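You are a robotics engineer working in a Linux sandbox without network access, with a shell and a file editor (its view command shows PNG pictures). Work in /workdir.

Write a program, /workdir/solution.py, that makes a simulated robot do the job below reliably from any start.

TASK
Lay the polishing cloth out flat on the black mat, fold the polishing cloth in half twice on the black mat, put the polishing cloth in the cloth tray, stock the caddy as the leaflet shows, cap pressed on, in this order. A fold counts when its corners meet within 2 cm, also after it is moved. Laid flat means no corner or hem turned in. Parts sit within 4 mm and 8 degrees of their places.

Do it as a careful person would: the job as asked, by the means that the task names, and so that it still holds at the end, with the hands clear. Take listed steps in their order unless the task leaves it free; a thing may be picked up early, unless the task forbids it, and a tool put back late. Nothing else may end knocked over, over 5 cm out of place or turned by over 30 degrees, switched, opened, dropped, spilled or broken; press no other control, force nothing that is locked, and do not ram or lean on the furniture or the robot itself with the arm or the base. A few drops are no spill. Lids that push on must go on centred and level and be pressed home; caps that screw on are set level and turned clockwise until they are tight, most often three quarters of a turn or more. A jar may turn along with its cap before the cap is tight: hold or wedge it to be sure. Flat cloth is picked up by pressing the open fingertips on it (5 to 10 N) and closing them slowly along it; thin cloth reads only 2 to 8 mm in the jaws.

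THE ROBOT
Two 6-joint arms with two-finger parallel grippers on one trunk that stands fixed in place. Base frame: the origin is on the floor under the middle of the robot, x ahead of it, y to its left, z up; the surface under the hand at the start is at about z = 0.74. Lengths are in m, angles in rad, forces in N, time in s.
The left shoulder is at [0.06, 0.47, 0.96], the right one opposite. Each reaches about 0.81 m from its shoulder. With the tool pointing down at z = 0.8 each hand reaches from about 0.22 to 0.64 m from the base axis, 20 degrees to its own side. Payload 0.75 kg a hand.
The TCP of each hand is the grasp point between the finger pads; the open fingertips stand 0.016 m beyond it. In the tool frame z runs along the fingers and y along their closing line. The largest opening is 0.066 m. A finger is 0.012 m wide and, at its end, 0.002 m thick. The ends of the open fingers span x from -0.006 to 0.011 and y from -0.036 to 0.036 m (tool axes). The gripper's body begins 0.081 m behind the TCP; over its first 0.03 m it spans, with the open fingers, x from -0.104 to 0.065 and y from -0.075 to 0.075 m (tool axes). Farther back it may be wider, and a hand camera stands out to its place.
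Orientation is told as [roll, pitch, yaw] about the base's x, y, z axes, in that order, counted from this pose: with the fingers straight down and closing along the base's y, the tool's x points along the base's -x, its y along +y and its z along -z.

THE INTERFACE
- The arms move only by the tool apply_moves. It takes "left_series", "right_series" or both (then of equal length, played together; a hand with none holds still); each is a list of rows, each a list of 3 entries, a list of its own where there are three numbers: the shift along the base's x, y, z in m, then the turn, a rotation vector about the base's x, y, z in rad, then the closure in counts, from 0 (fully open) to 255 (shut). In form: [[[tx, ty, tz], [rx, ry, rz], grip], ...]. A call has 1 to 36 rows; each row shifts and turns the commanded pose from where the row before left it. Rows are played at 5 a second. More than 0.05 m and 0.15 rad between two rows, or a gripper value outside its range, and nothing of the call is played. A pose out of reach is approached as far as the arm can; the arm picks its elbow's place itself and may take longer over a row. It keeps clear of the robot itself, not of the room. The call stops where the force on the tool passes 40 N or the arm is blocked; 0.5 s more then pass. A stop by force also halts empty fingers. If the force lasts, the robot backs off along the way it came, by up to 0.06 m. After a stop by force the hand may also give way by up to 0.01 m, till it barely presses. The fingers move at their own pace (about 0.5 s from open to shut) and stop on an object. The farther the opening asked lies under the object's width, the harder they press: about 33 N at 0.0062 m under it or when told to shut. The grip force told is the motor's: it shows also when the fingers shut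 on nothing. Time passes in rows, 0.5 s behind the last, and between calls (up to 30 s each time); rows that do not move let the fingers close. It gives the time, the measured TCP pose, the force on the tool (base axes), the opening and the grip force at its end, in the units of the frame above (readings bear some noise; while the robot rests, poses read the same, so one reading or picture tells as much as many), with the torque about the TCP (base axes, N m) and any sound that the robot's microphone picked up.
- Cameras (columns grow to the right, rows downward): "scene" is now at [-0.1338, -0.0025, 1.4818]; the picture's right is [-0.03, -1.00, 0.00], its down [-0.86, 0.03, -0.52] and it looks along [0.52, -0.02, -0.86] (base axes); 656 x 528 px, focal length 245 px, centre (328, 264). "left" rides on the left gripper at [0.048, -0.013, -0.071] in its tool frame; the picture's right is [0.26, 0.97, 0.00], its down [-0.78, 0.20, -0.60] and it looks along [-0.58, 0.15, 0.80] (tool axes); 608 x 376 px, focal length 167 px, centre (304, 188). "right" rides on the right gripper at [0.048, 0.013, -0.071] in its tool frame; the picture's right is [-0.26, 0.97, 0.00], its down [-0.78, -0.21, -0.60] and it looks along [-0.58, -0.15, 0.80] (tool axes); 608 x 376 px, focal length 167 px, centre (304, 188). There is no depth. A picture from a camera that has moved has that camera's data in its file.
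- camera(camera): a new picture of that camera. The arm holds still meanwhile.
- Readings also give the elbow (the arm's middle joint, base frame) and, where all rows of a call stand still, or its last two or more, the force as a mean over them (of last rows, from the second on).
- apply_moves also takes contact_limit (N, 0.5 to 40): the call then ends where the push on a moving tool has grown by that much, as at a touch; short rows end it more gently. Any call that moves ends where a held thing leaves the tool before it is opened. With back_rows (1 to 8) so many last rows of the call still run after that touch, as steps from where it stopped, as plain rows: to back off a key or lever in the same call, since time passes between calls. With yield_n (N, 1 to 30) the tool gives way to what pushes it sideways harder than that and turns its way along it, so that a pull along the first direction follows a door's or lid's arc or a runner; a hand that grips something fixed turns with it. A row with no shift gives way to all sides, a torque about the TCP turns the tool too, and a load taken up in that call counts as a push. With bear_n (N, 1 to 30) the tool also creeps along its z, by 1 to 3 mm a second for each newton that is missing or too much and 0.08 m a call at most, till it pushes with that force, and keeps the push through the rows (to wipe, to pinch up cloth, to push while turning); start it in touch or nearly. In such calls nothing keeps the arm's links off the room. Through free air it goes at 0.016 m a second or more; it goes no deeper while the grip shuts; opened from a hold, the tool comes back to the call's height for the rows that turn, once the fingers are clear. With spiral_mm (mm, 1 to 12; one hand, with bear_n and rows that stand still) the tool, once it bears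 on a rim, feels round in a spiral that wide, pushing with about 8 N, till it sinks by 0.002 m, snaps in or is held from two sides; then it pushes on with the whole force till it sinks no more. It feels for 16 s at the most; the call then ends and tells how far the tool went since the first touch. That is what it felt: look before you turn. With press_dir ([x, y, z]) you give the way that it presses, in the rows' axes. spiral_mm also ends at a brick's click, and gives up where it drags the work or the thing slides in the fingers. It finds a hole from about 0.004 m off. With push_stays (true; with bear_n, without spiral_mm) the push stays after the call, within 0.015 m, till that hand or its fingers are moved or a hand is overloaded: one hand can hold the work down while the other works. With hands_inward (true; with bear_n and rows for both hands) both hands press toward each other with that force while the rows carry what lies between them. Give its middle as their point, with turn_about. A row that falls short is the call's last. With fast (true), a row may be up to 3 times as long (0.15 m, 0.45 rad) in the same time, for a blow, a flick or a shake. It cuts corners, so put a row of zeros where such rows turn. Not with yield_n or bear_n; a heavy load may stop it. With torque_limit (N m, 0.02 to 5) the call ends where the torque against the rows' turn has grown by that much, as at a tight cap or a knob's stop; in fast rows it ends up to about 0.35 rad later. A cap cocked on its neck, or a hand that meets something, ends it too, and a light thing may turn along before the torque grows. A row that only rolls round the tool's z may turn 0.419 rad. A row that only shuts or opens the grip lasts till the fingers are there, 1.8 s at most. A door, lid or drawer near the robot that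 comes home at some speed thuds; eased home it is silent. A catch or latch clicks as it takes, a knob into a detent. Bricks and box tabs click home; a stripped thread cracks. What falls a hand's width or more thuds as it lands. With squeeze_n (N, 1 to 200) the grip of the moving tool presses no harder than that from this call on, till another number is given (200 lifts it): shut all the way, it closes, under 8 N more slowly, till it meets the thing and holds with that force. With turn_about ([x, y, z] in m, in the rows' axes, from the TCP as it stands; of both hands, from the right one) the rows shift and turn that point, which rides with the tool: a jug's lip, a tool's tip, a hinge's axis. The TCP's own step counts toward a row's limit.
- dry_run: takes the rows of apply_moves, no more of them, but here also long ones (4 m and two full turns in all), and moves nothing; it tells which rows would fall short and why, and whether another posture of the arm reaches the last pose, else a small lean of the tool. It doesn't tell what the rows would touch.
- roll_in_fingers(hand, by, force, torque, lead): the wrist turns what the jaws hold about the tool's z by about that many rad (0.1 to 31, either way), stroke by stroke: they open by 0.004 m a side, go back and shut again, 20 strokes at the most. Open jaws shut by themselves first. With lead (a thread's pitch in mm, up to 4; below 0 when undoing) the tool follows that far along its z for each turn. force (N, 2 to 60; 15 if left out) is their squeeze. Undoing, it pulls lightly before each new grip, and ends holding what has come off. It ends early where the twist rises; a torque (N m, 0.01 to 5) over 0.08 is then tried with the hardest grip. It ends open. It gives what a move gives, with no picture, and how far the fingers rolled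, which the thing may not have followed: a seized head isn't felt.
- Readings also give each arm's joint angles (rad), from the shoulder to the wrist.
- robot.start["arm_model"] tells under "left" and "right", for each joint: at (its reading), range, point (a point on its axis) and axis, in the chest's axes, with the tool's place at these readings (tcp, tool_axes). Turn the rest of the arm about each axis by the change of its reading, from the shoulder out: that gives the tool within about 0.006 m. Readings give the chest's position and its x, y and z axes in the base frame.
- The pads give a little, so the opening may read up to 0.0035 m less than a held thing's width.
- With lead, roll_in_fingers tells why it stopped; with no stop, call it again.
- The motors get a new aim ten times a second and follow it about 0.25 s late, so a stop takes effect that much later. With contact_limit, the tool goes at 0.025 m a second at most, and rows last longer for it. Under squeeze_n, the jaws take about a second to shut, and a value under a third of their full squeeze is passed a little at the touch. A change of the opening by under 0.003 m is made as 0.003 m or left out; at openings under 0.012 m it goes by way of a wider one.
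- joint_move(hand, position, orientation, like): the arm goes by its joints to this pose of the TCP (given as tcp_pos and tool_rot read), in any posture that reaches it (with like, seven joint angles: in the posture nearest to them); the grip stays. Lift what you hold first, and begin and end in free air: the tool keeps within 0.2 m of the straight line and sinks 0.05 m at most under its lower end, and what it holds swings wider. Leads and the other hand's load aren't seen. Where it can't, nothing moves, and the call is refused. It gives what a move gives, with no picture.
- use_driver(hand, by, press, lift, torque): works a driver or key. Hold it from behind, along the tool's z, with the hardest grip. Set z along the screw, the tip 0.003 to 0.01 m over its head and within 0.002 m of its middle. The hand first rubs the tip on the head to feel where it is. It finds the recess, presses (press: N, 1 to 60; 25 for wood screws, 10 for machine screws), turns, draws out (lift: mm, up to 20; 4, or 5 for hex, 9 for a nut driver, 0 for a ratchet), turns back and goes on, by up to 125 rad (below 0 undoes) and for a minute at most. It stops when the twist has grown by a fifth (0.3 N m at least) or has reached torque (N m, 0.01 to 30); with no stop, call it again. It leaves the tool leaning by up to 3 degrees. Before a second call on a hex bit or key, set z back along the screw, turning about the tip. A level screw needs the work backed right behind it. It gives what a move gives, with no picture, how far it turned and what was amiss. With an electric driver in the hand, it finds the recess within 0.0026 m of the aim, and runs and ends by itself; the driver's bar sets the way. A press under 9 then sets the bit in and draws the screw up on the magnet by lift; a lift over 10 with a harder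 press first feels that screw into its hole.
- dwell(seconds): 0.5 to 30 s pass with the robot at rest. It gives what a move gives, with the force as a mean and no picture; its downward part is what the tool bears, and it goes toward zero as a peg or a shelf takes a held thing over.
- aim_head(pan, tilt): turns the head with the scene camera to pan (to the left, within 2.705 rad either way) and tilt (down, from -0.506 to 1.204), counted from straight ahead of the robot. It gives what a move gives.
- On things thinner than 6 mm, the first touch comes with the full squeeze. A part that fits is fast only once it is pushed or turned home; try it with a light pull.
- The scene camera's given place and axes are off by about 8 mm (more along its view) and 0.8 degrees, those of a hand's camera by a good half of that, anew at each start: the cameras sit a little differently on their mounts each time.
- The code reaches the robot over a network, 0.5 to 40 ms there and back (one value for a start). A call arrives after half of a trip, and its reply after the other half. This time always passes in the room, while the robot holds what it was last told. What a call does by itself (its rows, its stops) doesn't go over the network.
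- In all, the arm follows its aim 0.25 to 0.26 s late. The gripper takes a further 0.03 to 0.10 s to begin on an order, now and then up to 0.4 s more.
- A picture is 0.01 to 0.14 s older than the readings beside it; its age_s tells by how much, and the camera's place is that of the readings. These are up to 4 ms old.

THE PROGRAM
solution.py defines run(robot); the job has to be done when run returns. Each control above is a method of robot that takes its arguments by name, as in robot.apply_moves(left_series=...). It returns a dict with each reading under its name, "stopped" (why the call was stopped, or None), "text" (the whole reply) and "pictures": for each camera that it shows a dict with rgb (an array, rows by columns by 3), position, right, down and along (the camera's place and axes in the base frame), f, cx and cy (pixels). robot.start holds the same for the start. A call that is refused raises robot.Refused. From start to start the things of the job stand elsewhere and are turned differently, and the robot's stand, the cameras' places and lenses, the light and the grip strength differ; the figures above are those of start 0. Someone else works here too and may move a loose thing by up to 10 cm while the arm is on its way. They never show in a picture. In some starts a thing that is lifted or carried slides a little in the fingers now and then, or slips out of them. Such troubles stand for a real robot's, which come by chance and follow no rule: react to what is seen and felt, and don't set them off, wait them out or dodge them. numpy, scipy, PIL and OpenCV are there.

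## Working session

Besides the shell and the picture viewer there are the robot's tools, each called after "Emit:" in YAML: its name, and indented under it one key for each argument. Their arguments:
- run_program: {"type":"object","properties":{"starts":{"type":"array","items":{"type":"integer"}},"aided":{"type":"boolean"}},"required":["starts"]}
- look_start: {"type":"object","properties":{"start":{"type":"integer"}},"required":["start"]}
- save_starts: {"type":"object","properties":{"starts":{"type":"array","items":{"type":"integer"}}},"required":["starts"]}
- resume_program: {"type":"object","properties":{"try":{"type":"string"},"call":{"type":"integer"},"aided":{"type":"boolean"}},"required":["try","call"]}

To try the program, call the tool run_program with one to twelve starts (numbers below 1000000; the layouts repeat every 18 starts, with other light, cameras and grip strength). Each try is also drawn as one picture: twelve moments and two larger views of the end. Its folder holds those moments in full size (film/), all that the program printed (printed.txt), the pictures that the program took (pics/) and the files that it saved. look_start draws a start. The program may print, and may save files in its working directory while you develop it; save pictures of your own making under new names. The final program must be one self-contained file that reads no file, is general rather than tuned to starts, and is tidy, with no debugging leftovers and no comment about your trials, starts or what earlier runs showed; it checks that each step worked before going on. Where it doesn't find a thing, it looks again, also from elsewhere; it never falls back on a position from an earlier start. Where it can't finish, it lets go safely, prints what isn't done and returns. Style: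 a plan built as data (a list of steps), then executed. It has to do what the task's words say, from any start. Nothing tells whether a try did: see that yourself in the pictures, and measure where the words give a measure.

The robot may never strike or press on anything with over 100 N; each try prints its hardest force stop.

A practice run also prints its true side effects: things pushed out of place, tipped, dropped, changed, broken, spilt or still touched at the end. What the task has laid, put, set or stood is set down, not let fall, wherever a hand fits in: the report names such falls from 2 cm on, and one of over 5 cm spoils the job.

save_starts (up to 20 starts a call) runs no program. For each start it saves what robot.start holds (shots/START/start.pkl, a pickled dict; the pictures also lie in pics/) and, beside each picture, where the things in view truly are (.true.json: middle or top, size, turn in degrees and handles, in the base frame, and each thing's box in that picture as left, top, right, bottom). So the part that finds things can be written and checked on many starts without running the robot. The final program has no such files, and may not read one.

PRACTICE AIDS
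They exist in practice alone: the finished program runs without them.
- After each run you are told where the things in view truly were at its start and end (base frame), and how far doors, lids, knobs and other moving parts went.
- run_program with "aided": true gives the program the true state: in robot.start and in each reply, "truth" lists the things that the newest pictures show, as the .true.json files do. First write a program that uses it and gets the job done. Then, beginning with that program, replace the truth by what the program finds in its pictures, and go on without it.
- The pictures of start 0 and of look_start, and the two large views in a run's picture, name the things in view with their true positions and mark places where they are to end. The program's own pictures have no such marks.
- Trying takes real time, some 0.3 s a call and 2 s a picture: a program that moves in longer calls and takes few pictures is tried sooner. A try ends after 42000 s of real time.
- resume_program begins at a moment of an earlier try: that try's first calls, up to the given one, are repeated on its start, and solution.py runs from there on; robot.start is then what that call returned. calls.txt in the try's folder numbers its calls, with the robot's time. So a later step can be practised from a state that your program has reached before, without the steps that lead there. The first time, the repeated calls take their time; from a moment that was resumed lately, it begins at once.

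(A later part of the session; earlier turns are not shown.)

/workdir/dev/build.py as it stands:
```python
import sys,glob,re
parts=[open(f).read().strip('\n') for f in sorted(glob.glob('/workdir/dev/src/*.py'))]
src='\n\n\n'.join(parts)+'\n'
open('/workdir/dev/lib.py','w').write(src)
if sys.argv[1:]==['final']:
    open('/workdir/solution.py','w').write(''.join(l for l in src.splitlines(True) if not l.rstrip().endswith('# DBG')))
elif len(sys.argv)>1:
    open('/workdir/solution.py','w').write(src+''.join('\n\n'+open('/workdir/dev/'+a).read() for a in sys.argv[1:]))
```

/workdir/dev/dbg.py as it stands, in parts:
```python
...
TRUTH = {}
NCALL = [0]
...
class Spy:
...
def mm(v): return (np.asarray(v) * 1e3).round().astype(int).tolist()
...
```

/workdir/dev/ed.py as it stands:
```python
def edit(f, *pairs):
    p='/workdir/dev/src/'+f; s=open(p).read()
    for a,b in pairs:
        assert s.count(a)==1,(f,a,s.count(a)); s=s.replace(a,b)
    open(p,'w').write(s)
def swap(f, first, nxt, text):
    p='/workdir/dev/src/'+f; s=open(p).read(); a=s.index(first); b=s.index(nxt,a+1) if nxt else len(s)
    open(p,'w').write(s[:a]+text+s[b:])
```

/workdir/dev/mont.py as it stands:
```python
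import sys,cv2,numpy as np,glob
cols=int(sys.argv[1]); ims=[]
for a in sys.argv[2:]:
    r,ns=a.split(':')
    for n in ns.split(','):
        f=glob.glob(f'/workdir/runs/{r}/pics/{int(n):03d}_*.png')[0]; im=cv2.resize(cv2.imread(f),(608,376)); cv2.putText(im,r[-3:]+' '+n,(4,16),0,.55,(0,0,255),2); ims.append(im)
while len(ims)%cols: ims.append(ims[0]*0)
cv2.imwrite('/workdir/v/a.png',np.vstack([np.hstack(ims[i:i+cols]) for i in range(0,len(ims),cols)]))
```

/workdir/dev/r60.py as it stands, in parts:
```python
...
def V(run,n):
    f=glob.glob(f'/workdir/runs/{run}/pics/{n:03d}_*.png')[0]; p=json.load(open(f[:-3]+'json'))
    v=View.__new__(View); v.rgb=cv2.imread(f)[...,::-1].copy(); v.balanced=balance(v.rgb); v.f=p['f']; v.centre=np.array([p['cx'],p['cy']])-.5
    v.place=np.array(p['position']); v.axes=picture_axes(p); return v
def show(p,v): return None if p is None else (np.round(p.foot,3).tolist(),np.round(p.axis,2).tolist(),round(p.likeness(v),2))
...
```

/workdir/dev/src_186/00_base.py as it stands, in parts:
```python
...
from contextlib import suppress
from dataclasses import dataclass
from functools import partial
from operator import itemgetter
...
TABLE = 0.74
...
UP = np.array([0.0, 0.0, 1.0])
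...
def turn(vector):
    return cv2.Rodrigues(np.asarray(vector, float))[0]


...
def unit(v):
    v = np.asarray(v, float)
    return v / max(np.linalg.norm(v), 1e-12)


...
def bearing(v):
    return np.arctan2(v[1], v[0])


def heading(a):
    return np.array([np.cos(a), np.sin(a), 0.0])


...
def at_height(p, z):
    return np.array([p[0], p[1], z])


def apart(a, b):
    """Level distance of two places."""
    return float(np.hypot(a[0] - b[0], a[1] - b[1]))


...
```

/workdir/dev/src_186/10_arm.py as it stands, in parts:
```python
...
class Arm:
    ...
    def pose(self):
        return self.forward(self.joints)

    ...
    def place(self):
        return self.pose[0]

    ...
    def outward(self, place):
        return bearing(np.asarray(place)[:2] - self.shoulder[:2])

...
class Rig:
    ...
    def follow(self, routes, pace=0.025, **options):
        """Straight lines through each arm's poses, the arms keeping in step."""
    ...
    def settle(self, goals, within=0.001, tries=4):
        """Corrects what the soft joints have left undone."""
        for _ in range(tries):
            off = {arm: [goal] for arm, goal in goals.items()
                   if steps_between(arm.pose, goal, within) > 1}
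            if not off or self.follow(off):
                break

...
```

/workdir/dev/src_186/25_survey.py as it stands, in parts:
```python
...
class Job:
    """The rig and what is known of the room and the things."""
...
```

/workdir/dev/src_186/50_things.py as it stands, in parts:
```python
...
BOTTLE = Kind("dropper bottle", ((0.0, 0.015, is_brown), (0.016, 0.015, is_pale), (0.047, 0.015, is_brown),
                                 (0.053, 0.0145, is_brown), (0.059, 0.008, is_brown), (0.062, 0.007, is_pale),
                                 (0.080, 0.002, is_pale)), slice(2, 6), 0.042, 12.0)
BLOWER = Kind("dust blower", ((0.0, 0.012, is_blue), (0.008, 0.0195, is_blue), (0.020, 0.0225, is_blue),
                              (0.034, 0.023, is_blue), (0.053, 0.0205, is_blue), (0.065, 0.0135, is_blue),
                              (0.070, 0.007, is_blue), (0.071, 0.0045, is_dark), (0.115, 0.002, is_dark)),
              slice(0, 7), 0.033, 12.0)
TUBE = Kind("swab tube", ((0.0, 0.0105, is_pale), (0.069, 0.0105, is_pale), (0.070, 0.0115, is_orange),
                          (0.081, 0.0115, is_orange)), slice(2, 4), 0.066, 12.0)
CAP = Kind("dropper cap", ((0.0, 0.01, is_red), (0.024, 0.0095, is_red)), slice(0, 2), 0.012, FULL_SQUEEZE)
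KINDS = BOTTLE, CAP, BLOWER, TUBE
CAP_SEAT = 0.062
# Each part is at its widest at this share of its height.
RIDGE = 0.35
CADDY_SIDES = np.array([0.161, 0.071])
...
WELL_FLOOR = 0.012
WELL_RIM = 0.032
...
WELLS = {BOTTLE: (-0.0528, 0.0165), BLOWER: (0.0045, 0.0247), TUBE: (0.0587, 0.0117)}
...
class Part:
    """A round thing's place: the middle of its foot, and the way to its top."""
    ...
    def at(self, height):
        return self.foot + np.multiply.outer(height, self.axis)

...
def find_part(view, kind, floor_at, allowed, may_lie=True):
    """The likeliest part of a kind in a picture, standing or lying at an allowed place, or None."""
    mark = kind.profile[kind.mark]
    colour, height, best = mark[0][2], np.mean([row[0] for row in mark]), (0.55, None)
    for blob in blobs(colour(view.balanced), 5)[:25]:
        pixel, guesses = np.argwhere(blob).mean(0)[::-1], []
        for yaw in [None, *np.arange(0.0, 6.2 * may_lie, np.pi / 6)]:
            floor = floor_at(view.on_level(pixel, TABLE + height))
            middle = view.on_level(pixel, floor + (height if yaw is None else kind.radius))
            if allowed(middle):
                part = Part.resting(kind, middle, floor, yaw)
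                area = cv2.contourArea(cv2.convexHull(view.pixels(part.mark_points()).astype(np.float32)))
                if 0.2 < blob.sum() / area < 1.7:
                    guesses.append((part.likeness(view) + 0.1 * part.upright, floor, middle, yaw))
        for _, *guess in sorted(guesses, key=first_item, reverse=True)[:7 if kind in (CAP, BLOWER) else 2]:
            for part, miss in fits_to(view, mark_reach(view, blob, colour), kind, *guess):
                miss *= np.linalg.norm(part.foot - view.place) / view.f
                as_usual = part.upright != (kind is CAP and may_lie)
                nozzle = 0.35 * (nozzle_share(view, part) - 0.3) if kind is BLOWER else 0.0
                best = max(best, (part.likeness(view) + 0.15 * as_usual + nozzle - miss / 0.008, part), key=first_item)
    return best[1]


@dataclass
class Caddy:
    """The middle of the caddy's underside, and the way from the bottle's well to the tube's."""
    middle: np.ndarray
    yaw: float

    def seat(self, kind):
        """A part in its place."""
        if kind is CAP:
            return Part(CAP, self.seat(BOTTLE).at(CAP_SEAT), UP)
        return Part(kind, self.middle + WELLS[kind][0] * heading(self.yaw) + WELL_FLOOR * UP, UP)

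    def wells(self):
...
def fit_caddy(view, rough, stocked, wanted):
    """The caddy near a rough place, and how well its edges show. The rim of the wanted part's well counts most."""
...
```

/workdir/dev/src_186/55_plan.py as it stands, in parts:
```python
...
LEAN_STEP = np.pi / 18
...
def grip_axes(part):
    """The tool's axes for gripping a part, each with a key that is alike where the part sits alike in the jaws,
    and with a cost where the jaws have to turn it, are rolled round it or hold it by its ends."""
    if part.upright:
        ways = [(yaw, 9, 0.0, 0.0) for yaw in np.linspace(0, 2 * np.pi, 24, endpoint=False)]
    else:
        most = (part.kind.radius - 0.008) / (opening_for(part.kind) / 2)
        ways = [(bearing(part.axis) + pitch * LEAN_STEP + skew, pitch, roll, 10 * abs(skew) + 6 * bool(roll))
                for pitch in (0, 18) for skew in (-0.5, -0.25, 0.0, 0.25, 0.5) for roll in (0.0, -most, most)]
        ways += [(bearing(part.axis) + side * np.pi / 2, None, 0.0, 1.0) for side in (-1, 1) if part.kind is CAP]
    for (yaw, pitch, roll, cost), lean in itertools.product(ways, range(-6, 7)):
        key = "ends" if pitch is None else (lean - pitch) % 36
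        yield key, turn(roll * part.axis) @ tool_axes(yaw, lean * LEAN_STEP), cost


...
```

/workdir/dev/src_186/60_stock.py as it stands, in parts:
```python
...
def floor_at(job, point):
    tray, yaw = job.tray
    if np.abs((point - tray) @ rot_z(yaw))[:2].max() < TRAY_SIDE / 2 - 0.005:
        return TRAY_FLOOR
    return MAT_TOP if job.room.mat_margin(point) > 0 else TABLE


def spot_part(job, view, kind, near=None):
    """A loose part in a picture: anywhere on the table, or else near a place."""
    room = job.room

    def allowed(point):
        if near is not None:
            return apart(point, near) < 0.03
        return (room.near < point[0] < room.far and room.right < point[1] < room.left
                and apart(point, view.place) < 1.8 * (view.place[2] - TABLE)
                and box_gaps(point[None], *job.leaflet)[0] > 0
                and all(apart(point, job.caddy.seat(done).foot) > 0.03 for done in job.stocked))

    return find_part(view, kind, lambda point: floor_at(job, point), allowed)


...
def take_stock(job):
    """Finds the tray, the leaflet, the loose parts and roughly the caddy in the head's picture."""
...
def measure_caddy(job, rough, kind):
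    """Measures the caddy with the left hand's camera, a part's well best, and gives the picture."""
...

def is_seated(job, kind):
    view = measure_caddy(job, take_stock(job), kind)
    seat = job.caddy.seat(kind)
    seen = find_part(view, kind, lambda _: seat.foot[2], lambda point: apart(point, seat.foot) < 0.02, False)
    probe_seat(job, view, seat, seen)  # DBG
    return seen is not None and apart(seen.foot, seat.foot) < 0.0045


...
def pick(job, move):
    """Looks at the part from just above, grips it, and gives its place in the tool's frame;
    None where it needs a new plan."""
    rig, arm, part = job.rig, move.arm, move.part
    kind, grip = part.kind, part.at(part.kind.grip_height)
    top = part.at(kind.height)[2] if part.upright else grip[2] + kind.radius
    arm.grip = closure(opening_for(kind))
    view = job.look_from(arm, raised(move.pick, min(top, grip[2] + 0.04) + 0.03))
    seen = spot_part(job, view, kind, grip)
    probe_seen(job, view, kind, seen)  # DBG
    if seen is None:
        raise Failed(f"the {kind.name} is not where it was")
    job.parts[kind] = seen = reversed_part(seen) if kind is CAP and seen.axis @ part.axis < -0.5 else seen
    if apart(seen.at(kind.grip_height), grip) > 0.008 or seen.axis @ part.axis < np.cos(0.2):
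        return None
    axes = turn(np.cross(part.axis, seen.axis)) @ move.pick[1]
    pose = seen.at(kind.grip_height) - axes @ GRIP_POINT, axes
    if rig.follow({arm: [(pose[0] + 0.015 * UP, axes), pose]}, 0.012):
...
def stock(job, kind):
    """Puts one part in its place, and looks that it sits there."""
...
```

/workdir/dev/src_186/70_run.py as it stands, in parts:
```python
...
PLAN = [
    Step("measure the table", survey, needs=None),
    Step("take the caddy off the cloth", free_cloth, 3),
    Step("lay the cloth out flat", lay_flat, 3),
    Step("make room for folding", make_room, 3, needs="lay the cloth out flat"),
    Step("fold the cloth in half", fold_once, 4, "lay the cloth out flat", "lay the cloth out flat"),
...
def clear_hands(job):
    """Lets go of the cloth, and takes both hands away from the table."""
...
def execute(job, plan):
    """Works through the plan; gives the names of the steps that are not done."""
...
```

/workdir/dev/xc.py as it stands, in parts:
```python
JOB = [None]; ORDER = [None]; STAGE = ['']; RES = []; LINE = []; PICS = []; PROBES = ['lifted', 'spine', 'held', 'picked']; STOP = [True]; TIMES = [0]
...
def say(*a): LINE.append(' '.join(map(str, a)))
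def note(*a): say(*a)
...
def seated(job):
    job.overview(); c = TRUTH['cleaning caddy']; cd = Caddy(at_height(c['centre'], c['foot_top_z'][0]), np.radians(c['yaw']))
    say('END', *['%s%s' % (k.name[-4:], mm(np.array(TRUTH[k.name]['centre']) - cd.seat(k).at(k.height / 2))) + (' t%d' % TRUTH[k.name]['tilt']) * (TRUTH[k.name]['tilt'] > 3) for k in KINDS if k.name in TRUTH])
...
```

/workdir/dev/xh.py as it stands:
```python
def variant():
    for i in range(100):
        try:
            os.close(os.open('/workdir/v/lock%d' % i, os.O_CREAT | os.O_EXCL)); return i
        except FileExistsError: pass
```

View /workdir/v/a.png

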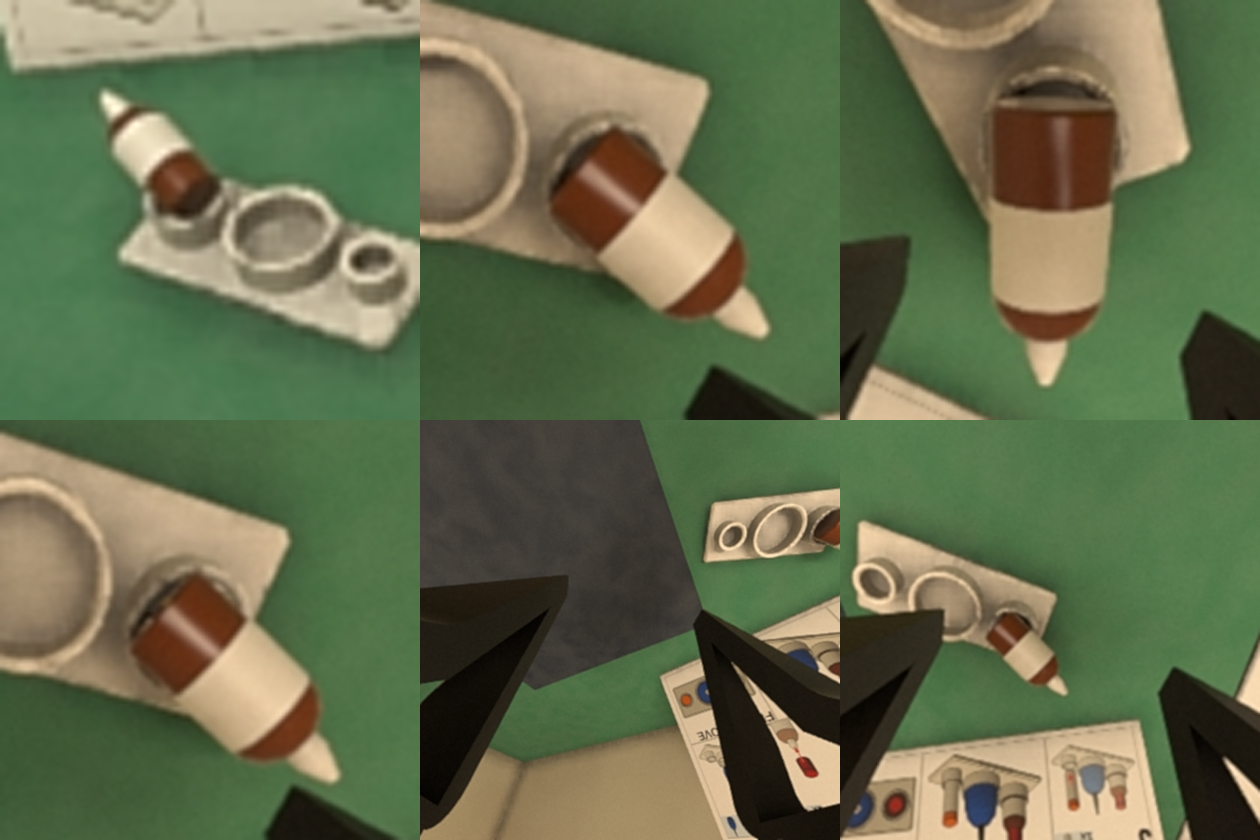

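```bash
cd /workdir/dev && python3 - <<'E'
from ed import *
edit('00_base.py',("from dataclasses import dataclass\n","from dataclasses import dataclass, replace\n"))
edit('50_things.py',
("KINDS = BOTTLE, CAP, BLOWER, TUBE\n","KINDS = BOTTLE, CAP, BLOWER, TUBE\n# A lying bottle that is seen from behind hides its shoulder.\nBOTTLE_BY_FOOT = replace(BOTTLE, mark=slice(0, 2))\n"),
('''    return best[1]


@dataclass
class Caddy:''','''    return best[1]


def find_leaning(view, seat):
    """The part where it leans with its foot in the mouth of its well, or None."""
    mouth, steps = seat.at(WELL_RIM - WELL_FLOOR), np.linspace(-1.2, 1.2, 25)
    axes = np.array([turn(np.array([a, b, 0.0])) @ UP for a in steps for b in steps if np.hypot(a, b) < 1.25])
    likeness = np.array([Part(seat.kind, mouth, axis).likeness(view) for axis in axes])
    if likeness.max() < 0.7:
        return None
    return Part(seat.kind, mouth, unit(axes[likeness > likeness.max() - 0.04].mean(0)))


@dataclass
class Caddy:'''))
edit('55_plan.py',
('''        ways = [(bearing(part.axis) + pitch * LEAN_STEP + skew, pitch, roll, 10 * abs(skew) + 6 * bool(roll))
                for pitch in (0, 18) for skew in (-0.5, -0.25, 0.0, 0.25, 0.5) for roll in (0.0, -most, most)]
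''','''        rise = round(np.arcsin(part.axis[2]) / LEAN_STEP)
        ways = [(bearing(part.axis) + way + skew, pitch, roll, 10 * abs(skew) + 6 * bool(roll))
                for way, pitch in ((0.0, rise), (np.pi, 18 - rise))
                for skew in (-0.5, -0.25, 0.0, 0.25, 0.5) for roll in (0.0, -most, most)]
'''))
edit('60_stock.py',
('''    return find_part(view, kind, lambda point: floor_at(job, point), allowed)
''','''    for sought in (BOTTLE, BOTTLE_BY_FOOT) if kind is BOTTLE and near is not None else (kind,):
        if part := find_part(view, sought, partial(floor_at, job), allowed):
            return replace(part, kind=kind)
    return None


def is_at_well(job, part):
    return part.kind in WELLS and apart(part.foot, job.caddy.seat(part.kind).foot) < 0.001
'''),
('''def is_seated(job, kind):
    view = measure_caddy(job, take_stock(job), kind)
''','''def is_seated(job, kind):
    """Whether a part sits in its place. One that was brought to its well and leans there is noted as loose."""
    brought = kind in job.parts and is_at_well(job, job.parts[kind])
    view = measure_caddy(job, take_stock(job), kind)
'''),
('''    return seen is not None and apart(seen.foot, seat.foot) < 0.0045
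''','''    if seen is not None and apart(seen.foot, seat.foot) < 0.0045:
        return True
    if brought and (leaning := find_leaning(view, seat)):
        job.parts[kind] = leaning
        note('LEAN', np.round(leaning.axis, 2), round(leaning.likeness(view), 2))  # DBG
    return False
'''),
('''    seen = spot_part(job, view, kind, grip)
    probe_seen''','''    seen = find_leaning(view, job.caddy.seat(kind)) if is_at_well(job, part) else spot_part(job, view, kind, grip)
    probe_seen'''),
('''    top = part.at(kind.height)[2] if part.upright else grip[2] + kind.radius
''','''    top = max(part.at(kind.height)[2], grip[2] + kind.radius * (not part.upright))
'''))
E
python3 build.py; cat > r62.py <<'E'
from r60 import *
import time
R='187_start793'
for n in (360,371,364,394,411,684,729):
    v=V(R,n); c,s=fit_caddy(v,Caddy(np.array([.548,.266,TABLE]),np.radians(-112)),[],BOTTLE); t=time.time()
    print(n,np.round(c.middle,3),round(np.degrees(c.yaw)),round(s,2),[show(find_leaning(v,c.seat(k)),v) for k in WELLS],round(time.time()-t,1))
E
python3 r62.py; grep -n "job.parts\b\|job.parts\[" src/*.py | grep -v 60_stock; grep -n "job.caddy =" src/*.py; cat x45.py; grep -n "def survey" -A28 src/25_survey.py; grep -n "def find_tray" -A12 src/25_survey.py
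```

```text
360 [0.544 0.262 0.74 ] -112 0.62 [([0.563, 0.311, 0.772], [0.61, 0.62, 0.5], 0.8), None, ([0.522, 0.208, 0.772], [0.58, 0.73, 0.35], 0.82)] 1.3
371 [0.544 0.262 0.74 ] -112 0.61 [([0.564, 0.311, 0.772], [0.59, 0.64, 0.49], 0.79), None, ([0.522, 0.207, 0.772], [0.47, 0.81, 0.36], 0.84)] 1.3
364 [0.543 0.262 0.74 ] -110 0.52 [([0.561, 0.312, 0.772], [0.65, 0.65, 0.38], 0.84), None, ([0.522, 0.207, 0.772], [-0.4, 0.82, 0.41], 0.59)] 1.3
394 [0.546 0.257 0.74 ] -111 0.42 [([0.564, 0.307, 0.772], [0.57, 0.62, 0.54], 0.75), None, None] 1.3
411 [0.544 0.264 0.74 ] -112 0.69 [None, None, ([0.523, 0.209, 0.772], [0.47, 0.81, 0.36], 0.84)] 1.3
684 [0.545 0.264 0.74 ] -112 0.7 [None, None, ([0.523, 0.209, 0.772], [0.47, 0.81, 0.36], 0.83)] 1.3
729 [0.544 0.264 0.74 ] -112 0.62 [None, ([0.543, 0.259, 0.772], [-0.1, 0.1, 0.99], 0.88), ([0.523, 0.209, 0.772], [-0.29, 0.87, 0.4], 0.69)] 1.3
src/55_plan.py:21:        self.parts = [part for kind, part in job.parts.items() if kind is not load]
src/60_stock.py:81:                job.caddy = caddy
src/65_caddy.py:37:        job.caddy = Caddy(job.caddy.middle + at_height(arm.tip - well, 0.0), job.caddy.yaw)
VARS = [{}]
def main(robot):
    V = variant() % len(VARS); globals().update(VARS[V]); say('V%d' % V); STOP[0] = True
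    try:
        job = JOB[0] = Job(Spy(robot)); undone = execute(job, PLAN); clear_hands(job); seated(job); say(undone)
    except SystemError: pass
    finally: print(' | '.join(LINE))
87:def survey(job):
88-    """Calibrates cameras and arms on the edges of the mat and the table."""
89-    rig = job.rig
90-    rig.call("aim_head", pan=0.0, tilt=0.95)
91-    scene = job.overview()
92-    room = rough_room(scene)
93-    room, _ = adjust(rig, room, [scene], [table_outline(scene)], (10, 6, 4))
94-    taken = {arm: [] for arm in rig.arms.values()}
95-    for x, y, z, yaw, lean, spin in SURVEY_POSES:
96-        goals = {}
97-        for arm in taken:
98-            place = np.array([x, arm.side * y, z])
99-            axes = tool_axes(arm.outward(place) + arm.side * yaw, lean) @ rot_z(arm.side * spin)
100-            goals[arm] = place, axes
101-        rig.swing(goals)
102-        rig.call("dwell", seconds=0.5)
103-        for arm, views in taken.items():
104-            views.append(rig.look(arm))
105-    views, outlines = [scene], [table_outline(scene)]
106-    for own in taken.values():
107-        hidden = finger_shadow(own)
108-        views += own
109-        outlines += [table_outline(view, hidden) for view in own]
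110-    job.room, shares = adjust(rig, room, views, outlines, (30, 25, 20, 14, 10, 6, 4, 3, 2, 2, 1.5))
111-    if min(shares.values()) < 0.25:
112-        raise Failed("the pictures of the mat and the table do not agree")
113-
114-
78:    def find_tray(self, view):
79-        """Looks for the tray; where the cloth hides its outline, it is where it was last seen."""
80-        try:
81-            self.tray = find_tray(view, self.room)
82-        except Failed:
83-            self.tray = self.tray or self.seek(find_tray)
84-        return self.tray
85-
86-
87-def survey(job):
88-    """Calibrates cameras and arms on the edges of the mat and the table."""
89-    rig = job.rig
90-    rig.call("aim_head", pan=0.0, tilt=0.95)
```

```bash
cd /workdir/dev && python3 - <<'E'
from ed import *
edit('50_things.py',
('''    mouth, steps = seat.at(WELL_RIM - WELL_FLOOR), np.linspace(-1.2, 1.2, 25)
    axes = np.array([turn(np.array([a, b, 0.0])) @ UP for a in steps for b in steps if np.hypot(a, b) < 1.25])
    likeness = np.array([Part(seat.kind, mouth, axis).likeness(view) for axis in axes])
    if likeness.max() < 0.7:
        return None
    return Part(seat.kind, mouth, unit(axes[likeness > likeness.max() - 0.04].mean(0)))
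''','''    kind, mouth, steps = seat.kind, seat.at(WELL_RIM - WELL_FLOOR), np.linspace(-1.2, 1.2, 31)
    mark = replace(kind, profile=kind.profile[kind.mark])
    axes = [turn(np.array([a, b, 0.0])) @ UP for a in steps for b in steps if np.hypot(a, b) < 1.25]
    likeness = [np.mean([Part(piece, mouth, axis).likeness(view) for piece in (kind, mark)]) for axis in axes]
    return Part(kind, mouth, axes[np.argmax(likeness)]) if max(likeness) > 0.65 else None
'''))
E
python3 build.py; python3 r62.py
cat > x74.py <<'E'
# resumed with the bottle leaning in its well
def main(robot):
    try:
        job = JOB[0] = Job(Spy(robot)); execute(job, PLAN[:1])
        measure_caddy(job, take_stock(job), BOTTLE); job.parts[BOTTLE] = job.caddy.seat(BOTTLE)
        t = TRUTH[BOTTLE.name]; say('IS', mm(t['centre']), t['tilt'])
        stock(job, BOTTLE); clear_hands(job); seated(job)
    finally: print(' | '.join(LINE))
E
cd ..; rm -f v/lock*; python3 dev/build.py dbg.py xh.py xc.py x74.py
```

```text
360 [0.544 0.262 0.74 ] -112 0.62 [None, None, None] 3.1
371 [0.544 0.262 0.74 ] -112 0.61 [None, None, None] 3.1
364 [0.543 0.262 0.74 ] -110 0.52 [([0.561, 0.312, 0.772], [0.67, 0.67, 0.32], 0.87), None, None] 3.2
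394 [0.546 0.257 0.74 ] -111 0.42 [None, None, None] 3.2
411 [0.544 0.264 0.74 ] -112 0.69 [None, None, None] 3.2
684 [0.545 0.264 0.74 ] -112 0.7 [None, None, None] 3.2
729 [0.544 0.264 0.74 ] -112 0.62 [None, ([0.543, 0.259, 0.772], [-0.08, 0.08, 0.99], 0.81), None] 3.3
```

```bash
cd /workdir/dev && python3 - <<'E'
from ed import *
edit('50_things.py',
('''np.linspace(-1.2, 1.2, 31)
''','''np.linspace(-1.2, 1.2, 25)
'''),
('''    likeness = [np.mean([Part(piece, mouth, axis).likeness(view) for piece in (kind, mark)]) for axis in axes]
    return Part(kind, mouth, axes[np.argmax(likeness)]) if max(likeness) > 0.65 else None
''','''    parts = [Part(kind, mouth + out * axis, axis) for axis in axes for out in (-0.008, -0.004, 0.0, 0.004, 0.008)]
    marked = [(likeness, part) for part in parts if (likeness := replace(part, kind=mark).likeness(view)) > 0.4]
    return max([(1.3, None)] + [(likeness + part.likeness(view), part) for likeness, part in marked], key=first_item)[1]
'''))
edit('60_stock.py',("job.caddy.seat(part.kind).foot) < 0.001","job.caddy.seat(part.kind).foot) < 0.008"))
E
python3 build.py; python3 r62.py
```

```text
360 [0.544 0.262 0.74 ] -112 0.62 [([0.56, 0.309, 0.771], [0.7, 0.62, 0.36], 0.86), None, None] 4.2
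371 [0.544 0.262 0.74 ] -112 0.61 [([0.562, 0.308, 0.771], [0.62, 0.7, 0.36], 0.87), None, None] 4.2
364 [0.543 0.262 0.74 ] -110 0.52 [([0.558, 0.309, 0.771], [0.7, 0.62, 0.36], 0.85), None, None] 4.2
394 [0.546 0.257 0.74 ] -111 0.42 [([0.562, 0.304, 0.771], [0.7, 0.62, 0.36], 0.82), None, None] 4.2
411 [0.544 0.264 0.74 ] -112 0.69 [None, None, None] 4.1
684 [0.545 0.264 0.74 ] -112 0.7 [None, None, None] 4.1
729 [0.544 0.264 0.74 ] -112 0.62 [None, ([0.544, 0.259, 0.764], [-0.1, 0.1, 0.99], 0.93), None] 5.2
```

```bash
cd /workdir/dev && python3 - <<'E'
from ed import *
edit('50_things.py',('np.linspace(-1.2, 1.2, 25)','np.linspace(-1.3, 1.3, 27)'),('np.hypot(a, b) < 1.25','np.hypot(a, b) < 1.35'))
E
cd ..; rm -f v/lock*; python3 dev/build.py dbg.py xh.py xc.py x74.py
```

```text
(no output)
```

Emit:
resume_program:
  try: "187_start793"
  call: 316
  aided: true

```text
start 793: the program ran to its end; ended at 478 s after 0 calls; force stops 0; side effects: none; picture: runs/188_start793/film.png
truly, at the start (base frame, m): polishing cloth middle [0.363, 0.262, 0.742], its own corners [[0.219, 0.43, 0.741], [0.197, 0.129, 0.738], [0.5, 0.102, 0.744], [0.522, 0.401, 0.741]], 100% lying open; black mat top [0.455, -0.05, 0.742], turned -90.0 degrees; cloth tray top [0.397, -0.404, 0.744], turned -90.0 degrees; cleaning caddy middle [0.551, 0.267, 0.756], turned -114.0 degrees; dropper bottle middle [0.555, -0.472, 0.78], turned 18.0 degrees; dust blower middle [0.697, -0.512, 0.797], turned 58.0 degrees; swab tube middle [0.541, -0.601, 0.78], turned 134.0 degrees; dropper cap middle [0.569, -0.357, 0.75], turned -67.0 degrees; cloth tray middle [0.397, -0.404, 0.752], turned -90.0 degrees
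truly, at the end (base frame, m): polishing cloth middle [0.399, -0.4, 0.749], its own corners [[0.327, -0.323, 0.749], [0.341, -0.322, 0.745], [0.341, -0.32, 0.747], [0.335, -0.316, 0.749]], 26% lying open; black mat top [0.455, -0.05, 0.742], turned -90.0 degrees; cloth tray top [0.397, -0.404, 0.744], turned -90.0 degrees; cleaning caddy middle [0.551, 0.267, 0.756], turned -114.0 degrees; dropper bottle middle [0.392, 0.021, 0.758], turned -25.0 degrees; dust blower middle [0.697, -0.512, 0.797], turned 58.0 degrees; swab tube middle [0.541, -0.601, 0.78], turned 134.0 degrees; dropper cap middle [0.569, -0.357, 0.75], turned -67.0 degrees; cloth tray middle [0.397, -0.404, 0.752], turned -90.0 degrees

ERR KeyError('left') ['main:2850', '__init__:654', '__init__:273', '__init__:133']
```

```bash
cd /workdir/dev && cat > x75.py <<'E'
# bottle only; the first insertion misses or leaves it leaning
MODES = [('miss', .006), ('miss', -.009), ('tilt', .95, -.004), ('tilt', .8, -.004), ('tilt', .95, -.008), ('tilt', .6, -.005), ('tilt', .9, -.001), ('miss', .013)]
MODE = [None]
_insert = insert
def insert(job, arm, held, pose):
    mode, MODE[0] = MODE[0], None
    if mode is None: return _insert(job, arm, held, pose)
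    rig, y, mouth = job.rig, unit(at_height(pose[1][:, 1], 0.0)), job.caddy.seat(BOTTLE).at(.02)
    if mode[0] == 'miss': return _insert(job, arm, held, (pose[0] + mode[1] * np.cross(y, UP), pose[1]))
    R = min((turn(s * mode[1] * y) for s in (1, -1)), key=lambda R: (R @ UP) @ heading(arm.outward(mouth)))
    axes = R @ pose[1]; p = mouth - .005 * (R @ UP) + mode[2] * UP + .004 * UP - axes @ held.foot
    rig.follow({arm: [(p + .03 * UP, axes)]}, .015); rig.settle({arm: (p + .02 * UP, axes)}); rig.follow({arm: [(p, axes)]}, .005)
_is_seated = is_seated
def is_seated(job, kind):
    ok = _is_seated(job, kind); t = TRUTH[kind.name]; say('IS@%d' % NCALL[0], int(ok), mm(t['centre']), t['tilt'])
    if NCALL[0] > 215: raise SystemError
    return ok
def main(robot):
    V = variant() % len(MODES); MODE[0] = MODES[V]; say(MODES[V])
    try:
        job = JOB[0] = Job(Spy(robot)); execute(job, PLAN[:1]); stock(job, BOTTLE)
    except SystemError: pass
    finally: print(' | '.join(l for l in LINE if not l.startswith('BT')))
E
cd ..; rm -f v/lock*; python3 dev/build.py dbg.py xh.py xc.py x75.py; python3 -c "import solution"
```

```text
(no output)
```

Emit:
run_program:
  starts: [775,780,782,783,785,786,789,790]
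  aided: true

```text
start 775: the program ran to its end; ended at 196 s after 119 calls; force stops 0; side effects: none; picture: runs/189_start775/film.png
truly, at the start (base frame, m): polishing cloth middle [0.363, 0.262, 0.742], its own corners [[0.219, 0.43, 0.741], [0.197, 0.129, 0.738], [0.5, 0.102, 0.744], [0.522, 0.401, 0.741]], 100% lying open; black mat top [0.455, -0.05, 0.742], turned -90.0 degrees; cloth tray top [0.397, -0.404, 0.744], turned -90.0 degrees; cleaning caddy middle [0.551, 0.267, 0.756], turned -114.0 degrees; dropper bottle middle [0.555, -0.472, 0.78], turned 18.0 degrees; dust blower middle [0.697, -0.512, 0.797], turned 58.0 degrees; swab tube middle [0.541, -0.601, 0.78], turned 134.0 degrees; dropper cap middle [0.569, -0.357, 0.75], turned -67.0 degrees; cloth tray middle [0.397, -0.404, 0.752], turned -90.0 degrees
truly, at the end (base frame, m): polishing cloth middle [0.363, 0.262, 0.742], its own corners [[0.219, 0.43, 0.741], [0.197, 0.129, 0.738], [0.5, 0.102, 0.744], [0.522, 0.401, 0.741]], 100% lying open; black mat top [0.455, -0.05, 0.742], turned -90.0 degrees; cloth tray top [0.397, -0.404, 0.744], turned -90.0 degrees; cleaning caddy middle [0.549, 0.269, 0.756], turned -112.0 degrees; dropper bottle middle [0.568, 0.317, 0.792], turned -8.0 degrees; dust blower middle [0.697, -0.512, 0.797], turned 58.0 degrees; swab tube middle [0.541, -0.601, 0.78], turned 134.0 degrees; dropper cap middle [0.569, -0.357, 0.75], turned -67.0 degrees; leaflet middle [0.819, 0.251, 0.873], turned -81.0 degrees; cloth tray middle [0.397, -0.404, 0.752], turned -90.0 degrees
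Looking again for the dropper bottle: the dropper bottle does not go into its well.
('miss', 0.013) | IS@42 0 [555, -472, 780] 0 | SPIRAL [3, 0, 2] | IS@91 0 [372, -2, 782] 0 | SPIRAL [0, 0, -3] | IS@119 1 [568, 317, 792] 0

start 780: the program ran to its end; ended at 256 s after 175 calls; force stops 0; side effects: none; picture: runs/189_start780/film.png
truly, at the start (base frame, m): polishing cloth middle [0.333, 0.284, 0.739], its own corners [[0.195, 0.444, 0.712], [0.194, 0.141, 0.707], [0.476, 0.131, 0.744], [0.481, 0.433, 0.741]], 100% lying open; black mat top [0.455, -0.05, 0.742], turned -90.0 degrees; cloth tray top [0.365, -0.395, 0.744], turned -90.0 degrees; cleaning caddy middle [0.591, 0.314, 0.756], turned 40.0 degrees; dropper bottle middle [0.611, -0.399, 0.78], turned -141.0 degrees; dust blower middle [0.501, -0.579, 0.797], turned -57.0 degrees; swab tube middle [0.602, -0.299, 0.78], turned -66.0 degrees; dropper cap middle [0.647, -0.464, 0.75], turned -48.0 degrees; cloth tray middle [0.365, -0.395, 0.752], turned -90.0 degrees
truly, at the end (base frame, m): polishing cloth middle [0.333, 0.284, 0.739], its own corners [[0.196, 0.444, 0.711], [0.194, 0.141, 0.707], [0.476, 0.131, 0.744], [0.481, 0.433, 0.741]], 99% lying open; black mat top [0.455, -0.05, 0.742], turned -90.0 degrees; cloth tray top [0.365, -0.395, 0.744], turned -90.0 degrees; cleaning caddy middle [0.584, 0.322, 0.756], turned 31.0 degrees; dropper bottle middle [0.538, 0.295, 0.792], turned -78.0 degrees; dust blower middle [0.501, -0.579, 0.797], turned -57.0 degrees; swab tube middle [0.602, -0.299, 0.78], turned -66.0 degrees; dropper cap middle [0.647, -0.464, 0.75], turned -48.0 degrees; leaflet middle [0.849, 0.119, 0.873], turned -87.0 degrees; cloth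 tray middle [0.365, -0.395, 0.752], turned -90.0 degrees
Looking again for the dropper bottle: the dropper bottle is not where it was.
('tilt', 0.8, -0.004) | IS@42 0 [611, -399, 780] 0 | LEAN [-0.65 -0.72  0.22] 0.89 | IS@84 0 [534, 263, 790] 73 | LEAN [-0.65 -0.72  0.22] 0.91 | IS@95 0 [534, 263, 790] 73 | R912/13,-17 | IS@132 0 [384, 376, 757] 90 | IS@175 1 [538, 295, 792] 0

start 782: the program ran to its end; ended at 187 s after 131 calls; force stops 0; side effects: none; picture: runs/189_start782/film.png
truly, at the start (base frame, m): polishing cloth middle [0.363, 0.347, 0.741], its own corners [[0.224, 0.52, 0.741], [0.193, 0.219, 0.736], [0.493, 0.181, 0.742], [0.525, 0.482, 0.741]], 100% lying open; black mat top [0.455, -0.05, 0.742], turned -90.0 degrees; cloth tray top [0.375, -0.396, 0.744], turned -87.0 degrees; cleaning caddy middle [0.609, 0.339, 0.756], turned 52.0 degrees; dropper bottle middle [0.566, -0.418, 0.78], turned 56.0 degrees; dust blower middle [0.505, -0.565, 0.797], turned -72.0 degrees; swab tube middle [0.727, -0.376, 0.78], turned 8.0 degrees; dropper cap middle [0.556, -0.346, 0.75], turned 36.0 degrees; cloth tray middle [0.375, -0.396, 0.752], turned -87.0 degrees
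truly, at the end (base frame, m): polishing cloth middle [0.363, 0.347, 0.741], its own corners [[0.224, 0.52, 0.741], [0.193, 0.219, 0.736], [0.493, 0.181, 0.742], [0.525, 0.482, 0.741]], 100% lying open; black mat top [0.455, -0.05, 0.742], turned -90.0 degrees; cloth tray top [0.375, -0.396, 0.744], turned -87.0 degrees; cleaning caddy middle [0.609, 0.339, 0.756], turned 52.0 degrees; dropper bottle middle [0.578, 0.297, 0.792], turned 142.0 degrees; dust blower middle [0.505, -0.565, 0.797], turned -72.0 degrees; swab tube middle [0.727, -0.376, 0.78], turned 8.0 degrees; dropper cap middle [0.556, -0.346, 0.75], turned 36.0 degrees; leaflet middle [0.842, 0.198, 0.873], turned -81.0 degrees; cloth tray middle [0.375, -0.396, 0.752], turned -87.0 degrees
('tilt', 0.95, -0.004) | IS@42 0 [566, -418, 780] 0 | LEAN [-0.52 -0.81  0.26] 0.82 | IS@83 0 [563, 279, 788] 82 | IS@131 1 [578, 297, 792] 0

start 783: the program ran to its end; ended at 193 s after 135 calls; force stops 0; side effects: none; picture: runs/189_start783/film.png
truly, at the start (base frame, m): polishing cloth middle [0.35, 0.335, 0.74], its own corners [[0.223, 0.517, 0.741], [0.19, 0.22, 0.706], [0.468, 0.161, 0.743], [0.521, 0.458, 0.741]], 100% lying open; black mat top [0.455, -0.05, 0.742], turned -90.0 degrees; cloth tray top [0.394, -0.402, 0.744], turned -95.0 degrees; cleaning caddy middle [0.578, 0.24, 0.756], turned -138.0 degrees; dropper bottle middle [0.579, -0.333, 0.78], turned -178.0 degrees; dust blower middle [0.579, -0.467, 0.797], turned 62.0 degrees; swab tube middle [0.652, -0.556, 0.78], turned -134.0 degrees; dropper cap middle [0.582, -0.547, 0.75], turned -125.0 degrees; cloth tray middle [0.394, -0.402, 0.752], turned -95.0 degrees
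truly, at the end (base frame, m): polishing cloth middle [0.35, 0.335, 0.74], its own corners [[0.223, 0.517, 0.741], [0.19, 0.22, 0.706], [0.468, 0.161, 0.743], [0.521, 0.458, 0.741]], 100% lying open; black mat top [0.455, -0.05, 0.742], turned -90.0 degrees; cloth tray top [0.394, -0.402, 0.744], turned -95.0 degrees; cleaning caddy middle [0.578, 0.24, 0.756], turned -138.0 degrees; dropper bottle middle [0.618, 0.276, 0.792], turned 96.0 degrees; dust blower middle [0.579, -0.467, 0.797], turned 62.0 degrees; swab tube middle [0.652, -0.556, 0.78], turned -134.0 degrees; dropper cap middle [0.582, -0.547, 0.75], turned -125.0 degrees; leaflet middle [0.813, 0.086, 0.873], turned -88.0 degrees; cloth tray middle [0.394, -0.402, 0.752], turned -95.0 degrees
   [call 125 stopped: stopped in row 10 (left hand): it sank and bears again, or is held from two sides; the commanded pose is now the measured one]
('tilt', 0.95, -0.008) | IS@42 0 [579, -333, 780] 0 | LEAN [-0.34  0.76  0.55] 0.87 | IS@86 0 [608, 296, 790] 72 | SPIRAL [2, -1, 0] | IS@135 1 [618, 276, 792] 0

start 785: the program ran to its end; ended at 197 s after 135 calls; force stops 0; side effects: none; picture: runs/189_start785/film.png
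truly, at the start (base frame, m): polishing cloth middle [0.35, 0.292, 0.74], its own corners [[0.216, 0.469, 0.741], [0.188, 0.169, 0.713], [0.475, 0.123, 0.742], [0.516, 0.422, 0.741]], 100% lying open; black mat top [0.455, -0.1, 0.742], turned -90.0 degrees; cloth tray top [0.373, -0.461, 0.744], turned -88.0 degrees; cleaning caddy middle [0.615, 0.242, 0.756], turned -178.0 degrees; dropper bottle middle [0.527, -0.577, 0.78], turned 100.0 degrees; dust blower middle [0.695, -0.478, 0.797], turned -38.0 degrees; swab tube middle [0.597, -0.456, 0.78], turned -54.0 degrees; dropper cap middle [0.632, -0.402, 0.75], turned -170.0 degrees; cloth tray middle [0.373, -0.461, 0.752], turned -88.0 degrees
truly, at the end (base frame, m): polishing cloth middle [0.35, 0.292, 0.74], its own corners [[0.216, 0.469, 0.741], [0.188, 0.169, 0.713], [0.475, 0.123, 0.742], [0.516, 0.422, 0.741]], 100% lying open; black mat top [0.455, -0.1, 0.742], turned -90.0 degrees; cloth tray top [0.373, -0.461, 0.744], turned -88.0 degrees; cleaning caddy middle [0.616, 0.243, 0.756], turned -178.0 degrees; dropper bottle middle [0.668, 0.244, 0.792], turned -164.0 degrees; dust blower middle [0.695, -0.478, 0.797], turned -38.0 degrees; swab tube middle [0.597, -0.456, 0.78], turned -54.0 degrees; dropper cap middle [0.632, -0.402, 0.75], turned -170.0 degrees; leaflet middle [0.859, 0.031, 0.873], turned -93.0 degrees; cloth tray middle [0.373, -0.461, 0.752], turned -88.0 degrees
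   [call 125 stopped: stopped in row 10 (left hand): it sank and bears again, or is held from two sides; the commanded pose is now the measured one]
('tilt', 0.6, -0.005) | IS@42 0 [527, -577, 780] 0 | LEAN [-0.75  0.42  0.52] 0.79 | IS@86 0 [647, 257, 792] 66 | SPIRAL [2, 0, -2] | IS@135 1 [668, 244, 792] 0

start 786: the program ran to its end; ended at 136 s after 88 calls; force stops 0; side effects: none; picture: runs/189_start786/film.png
truly, at the start (base frame, m): polishing cloth middle [0.349, 0.283, 0.74], its own corners [[0.189, 0.424, 0.716], [0.208, 0.123, 0.741], [0.51, 0.147, 0.742], [0.481, 0.448, 0.741]], 100% lying open; black mat top [0.455, -0.1, 0.742], turned -90.0 degrees; cloth tray top [0.368, -0.452, 0.744], turned -88.0 degrees; cleaning caddy middle [0.593, 0.322, 0.756], turned -171.0 degrees; dropper bottle middle [0.646, -0.459, 0.78], turned 123.0 degrees; dust blower middle [0.528, -0.578, 0.797], turned 176.0 degrees; swab tube middle [0.45, -0.627, 0.78], turned -31.0 degrees; dropper cap middle [0.686, -0.524, 0.75], turned -96.0 degrees; cloth tray middle [0.368, -0.452, 0.752], turned -88.0 degrees
truly, at the end (base frame, m): polishing cloth middle [0.349, 0.283, 0.74], its own corners [[0.189, 0.424, 0.716], [0.208, 0.123, 0.741], [0.51, 0.147, 0.742], [0.481, 0.448, 0.741]], 100% lying open; black mat top [0.455, -0.1, 0.742], turned -90.0 degrees; cloth tray top [0.368, -0.452, 0.744], turned -88.0 degrees; cleaning caddy middle [0.593, 0.322, 0.756], turned -171.0 degrees; dropper bottle middle [0.645, 0.33, 0.792], turned 92.0 degrees; dust blower middle [0.528, -0.578, 0.797], turned 176.0 degrees; swab tube middle [0.45, -0.627, 0.78], turned -31.0 degrees; dropper cap middle [0.686, -0.524, 0.75], turned -96.0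 degrees; cloth tray middle [0.368, -0.452, 0.752], turned -88.0 degrees; leaflet middle [0.828, 0.015, 0.873], turned -98.0 degrees
   [call 78 stopped: stopped in row 10 (left hand): it sank and bears again, or is held from two sides; the commanded pose is now the measured one]
('miss', -0.009) | IS@42 0 [646, -459, 780] 0 | SPIRAL [2, 0, -1] | IS@88 1 [645, 330, 792] 0

start 789: the program ran to its end; ended at 181 s after 120 calls; force stops 0; side effects: none; picture: runs/189_start789/film.png
truly, at the start (base frame, m): polishing cloth middle [0.346, 0.282, 0.74], its own corners [[0.213, 0.46, 0.741], [0.192, 0.161, 0.704], [0.47, 0.111, 0.744], [0.513, 0.411, 0.741]], 100% lying open; black mat top [0.455, -0.05, 0.742], turned -90.0 degrees; cloth tray top [0.393, -0.436, 0.744], turned -88.0 degrees; cleaning caddy middle [0.597, 0.25, 0.756], turned 102.0 degrees; dropper bottle middle [0.652, -0.333, 0.78], turned -154.0 degrees; dust blower middle [0.711, -0.5, 0.797], turned -66.0 degrees; swab tube middle [0.629, -0.405, 0.78], turned 26.0 degrees; dropper cap middle [0.553, -0.335, 0.75], turned 77.0 degrees; cloth tray middle [0.393, -0.436, 0.752], turned -88.0 degrees
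truly, at the end (base frame, m): polishing cloth middle [0.346, 0.282, 0.74], its own corners [[0.213, 0.46, 0.741], [0.192, 0.161, 0.704], [0.47, 0.111, 0.744], [0.513, 0.411, 0.741]], 100% lying open; black mat top [0.455, -0.05, 0.742], turned -90.0 degrees; cloth tray top [0.393, -0.436, 0.744], turned -88.0 degrees; cleaning caddy middle [0.597, 0.25, 0.756], turned 102.0 degrees; dropper bottle middle [0.608, 0.198, 0.792], turned -120.0 degrees; dust blower middle [0.711, -0.5, 0.797], turned -66.0 degrees; swab tube middle [0.629, -0.405, 0.78], turned 26.0 degrees; dropper cap middle [0.553, -0.335, 0.75], turned 77.0 degrees; cloth tray middle [0.393, -0.436, 0.752], turned -88.0 degrees; leaflet middle [0.857, 0.017, 0.873], turned -90.0 degrees
Looking again for the dropper bottle: the dropper bottle does not go into its well.
   [call 110 stopped: stopped in row 10 (left hand): it sank and bears again, or is held from two sides; the commanded pose is now the measured one]
('miss', 0.006) | IS@42 0 [652, -333, 780] 0 | SPIRAL [1, 0, 0] | IS@93 0 [392, 34, 782] 0 | SPIRAL [2, -1, 1] | IS@120 1 [608, 198, 792] 0

start 790: the program ran to its end; ended at 188 s after 133 calls; force stops 0; side effects: none; picture: runs/189_start790/film.png
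truly, at the start (base frame, m): polishing cloth middle [0.349, 0.298, 0.741], its own corners [[0.213, 0.473, 0.741], [0.188, 0.173, 0.714], [0.477, 0.131, 0.744], [0.514, 0.428, 0.741]], 100% lying open; black mat top [0.455, -0.05, 0.742], turned -90.0 degrees; cloth tray top [0.378, -0.414, 0.744], turned -90.0 degrees; cleaning caddy middle [0.566, 0.367, 0.756], turned -122.0 degrees; dropper bottle middle [0.564, -0.343, 0.78], turned -120.0 degrees; dust blower middle [0.555, -0.435, 0.797], turned -102.0 degrees; swab tube middle [0.662, -0.397, 0.78], turned -64.0 degrees; dropper cap middle [0.672, -0.5, 0.75], turned 95.0 degrees
truly, at the end (base frame, m): polishing cloth middle [0.349, 0.298, 0.741], its own corners [[0.213, 0.473, 0.741], [0.188, 0.173, 0.714], [0.477, 0.131, 0.744], [0.514, 0.428, 0.741]], 100% lying open; black mat top [0.455, -0.05, 0.742], turned -90.0 degrees; cloth tray top [0.378, -0.414, 0.744], turned -90.0 degrees; cleaning caddy middle [0.566, 0.367, 0.756], turned -122.0 degrees; dropper bottle middle [0.594, 0.412, 0.792], turned -40.0 degrees; dust blower middle [0.555, -0.435, 0.797], turned -102.0 degrees; swab tube middle [0.662, -0.397, 0.78], turned -64.0 degrees; dropper cap middle [0.672, -0.5, 0.75], turned 95.0 degrees; cloth tray middle [0.378, -0.414, 0.752], turned -90.0 degrees; leaflet middle [0.816, 0.104, 0.873], turned -83.0 degrees
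('tilt', 0.9, -0.001) | IS@42 0 [564, -343, 780] 0 | LEAN [-0.6  -0.75  0.29] 0.92 | IS@86 0 [576, 393, 788] 86 | IS@133 1 [594, 412, 792] 0
```

```bash
cd /workdir && ls runs/189_start780/pics | grep png | sed -n 22,45p | tr '\n' ' '; N=$(ls runs/189_start780/pics | grep png | sed -n 27,31p | cut -c1-3 | tr '\n' ',' | sed 's/,$//'); python3 dev/mont.py 3 189_start780:$N
```

```text
043_scene.png 048_left.png 054_right.png 075_left.png 095_scene.png 100_left.png 105_left.png 109_scene.png 113_left.png 119_right.png 124_right.png 128_right.png 134_left.png 139_left.png 151_scene.png 155_left.png 160_left.png 178_left.png 199_scene.png 203_left.png 
```

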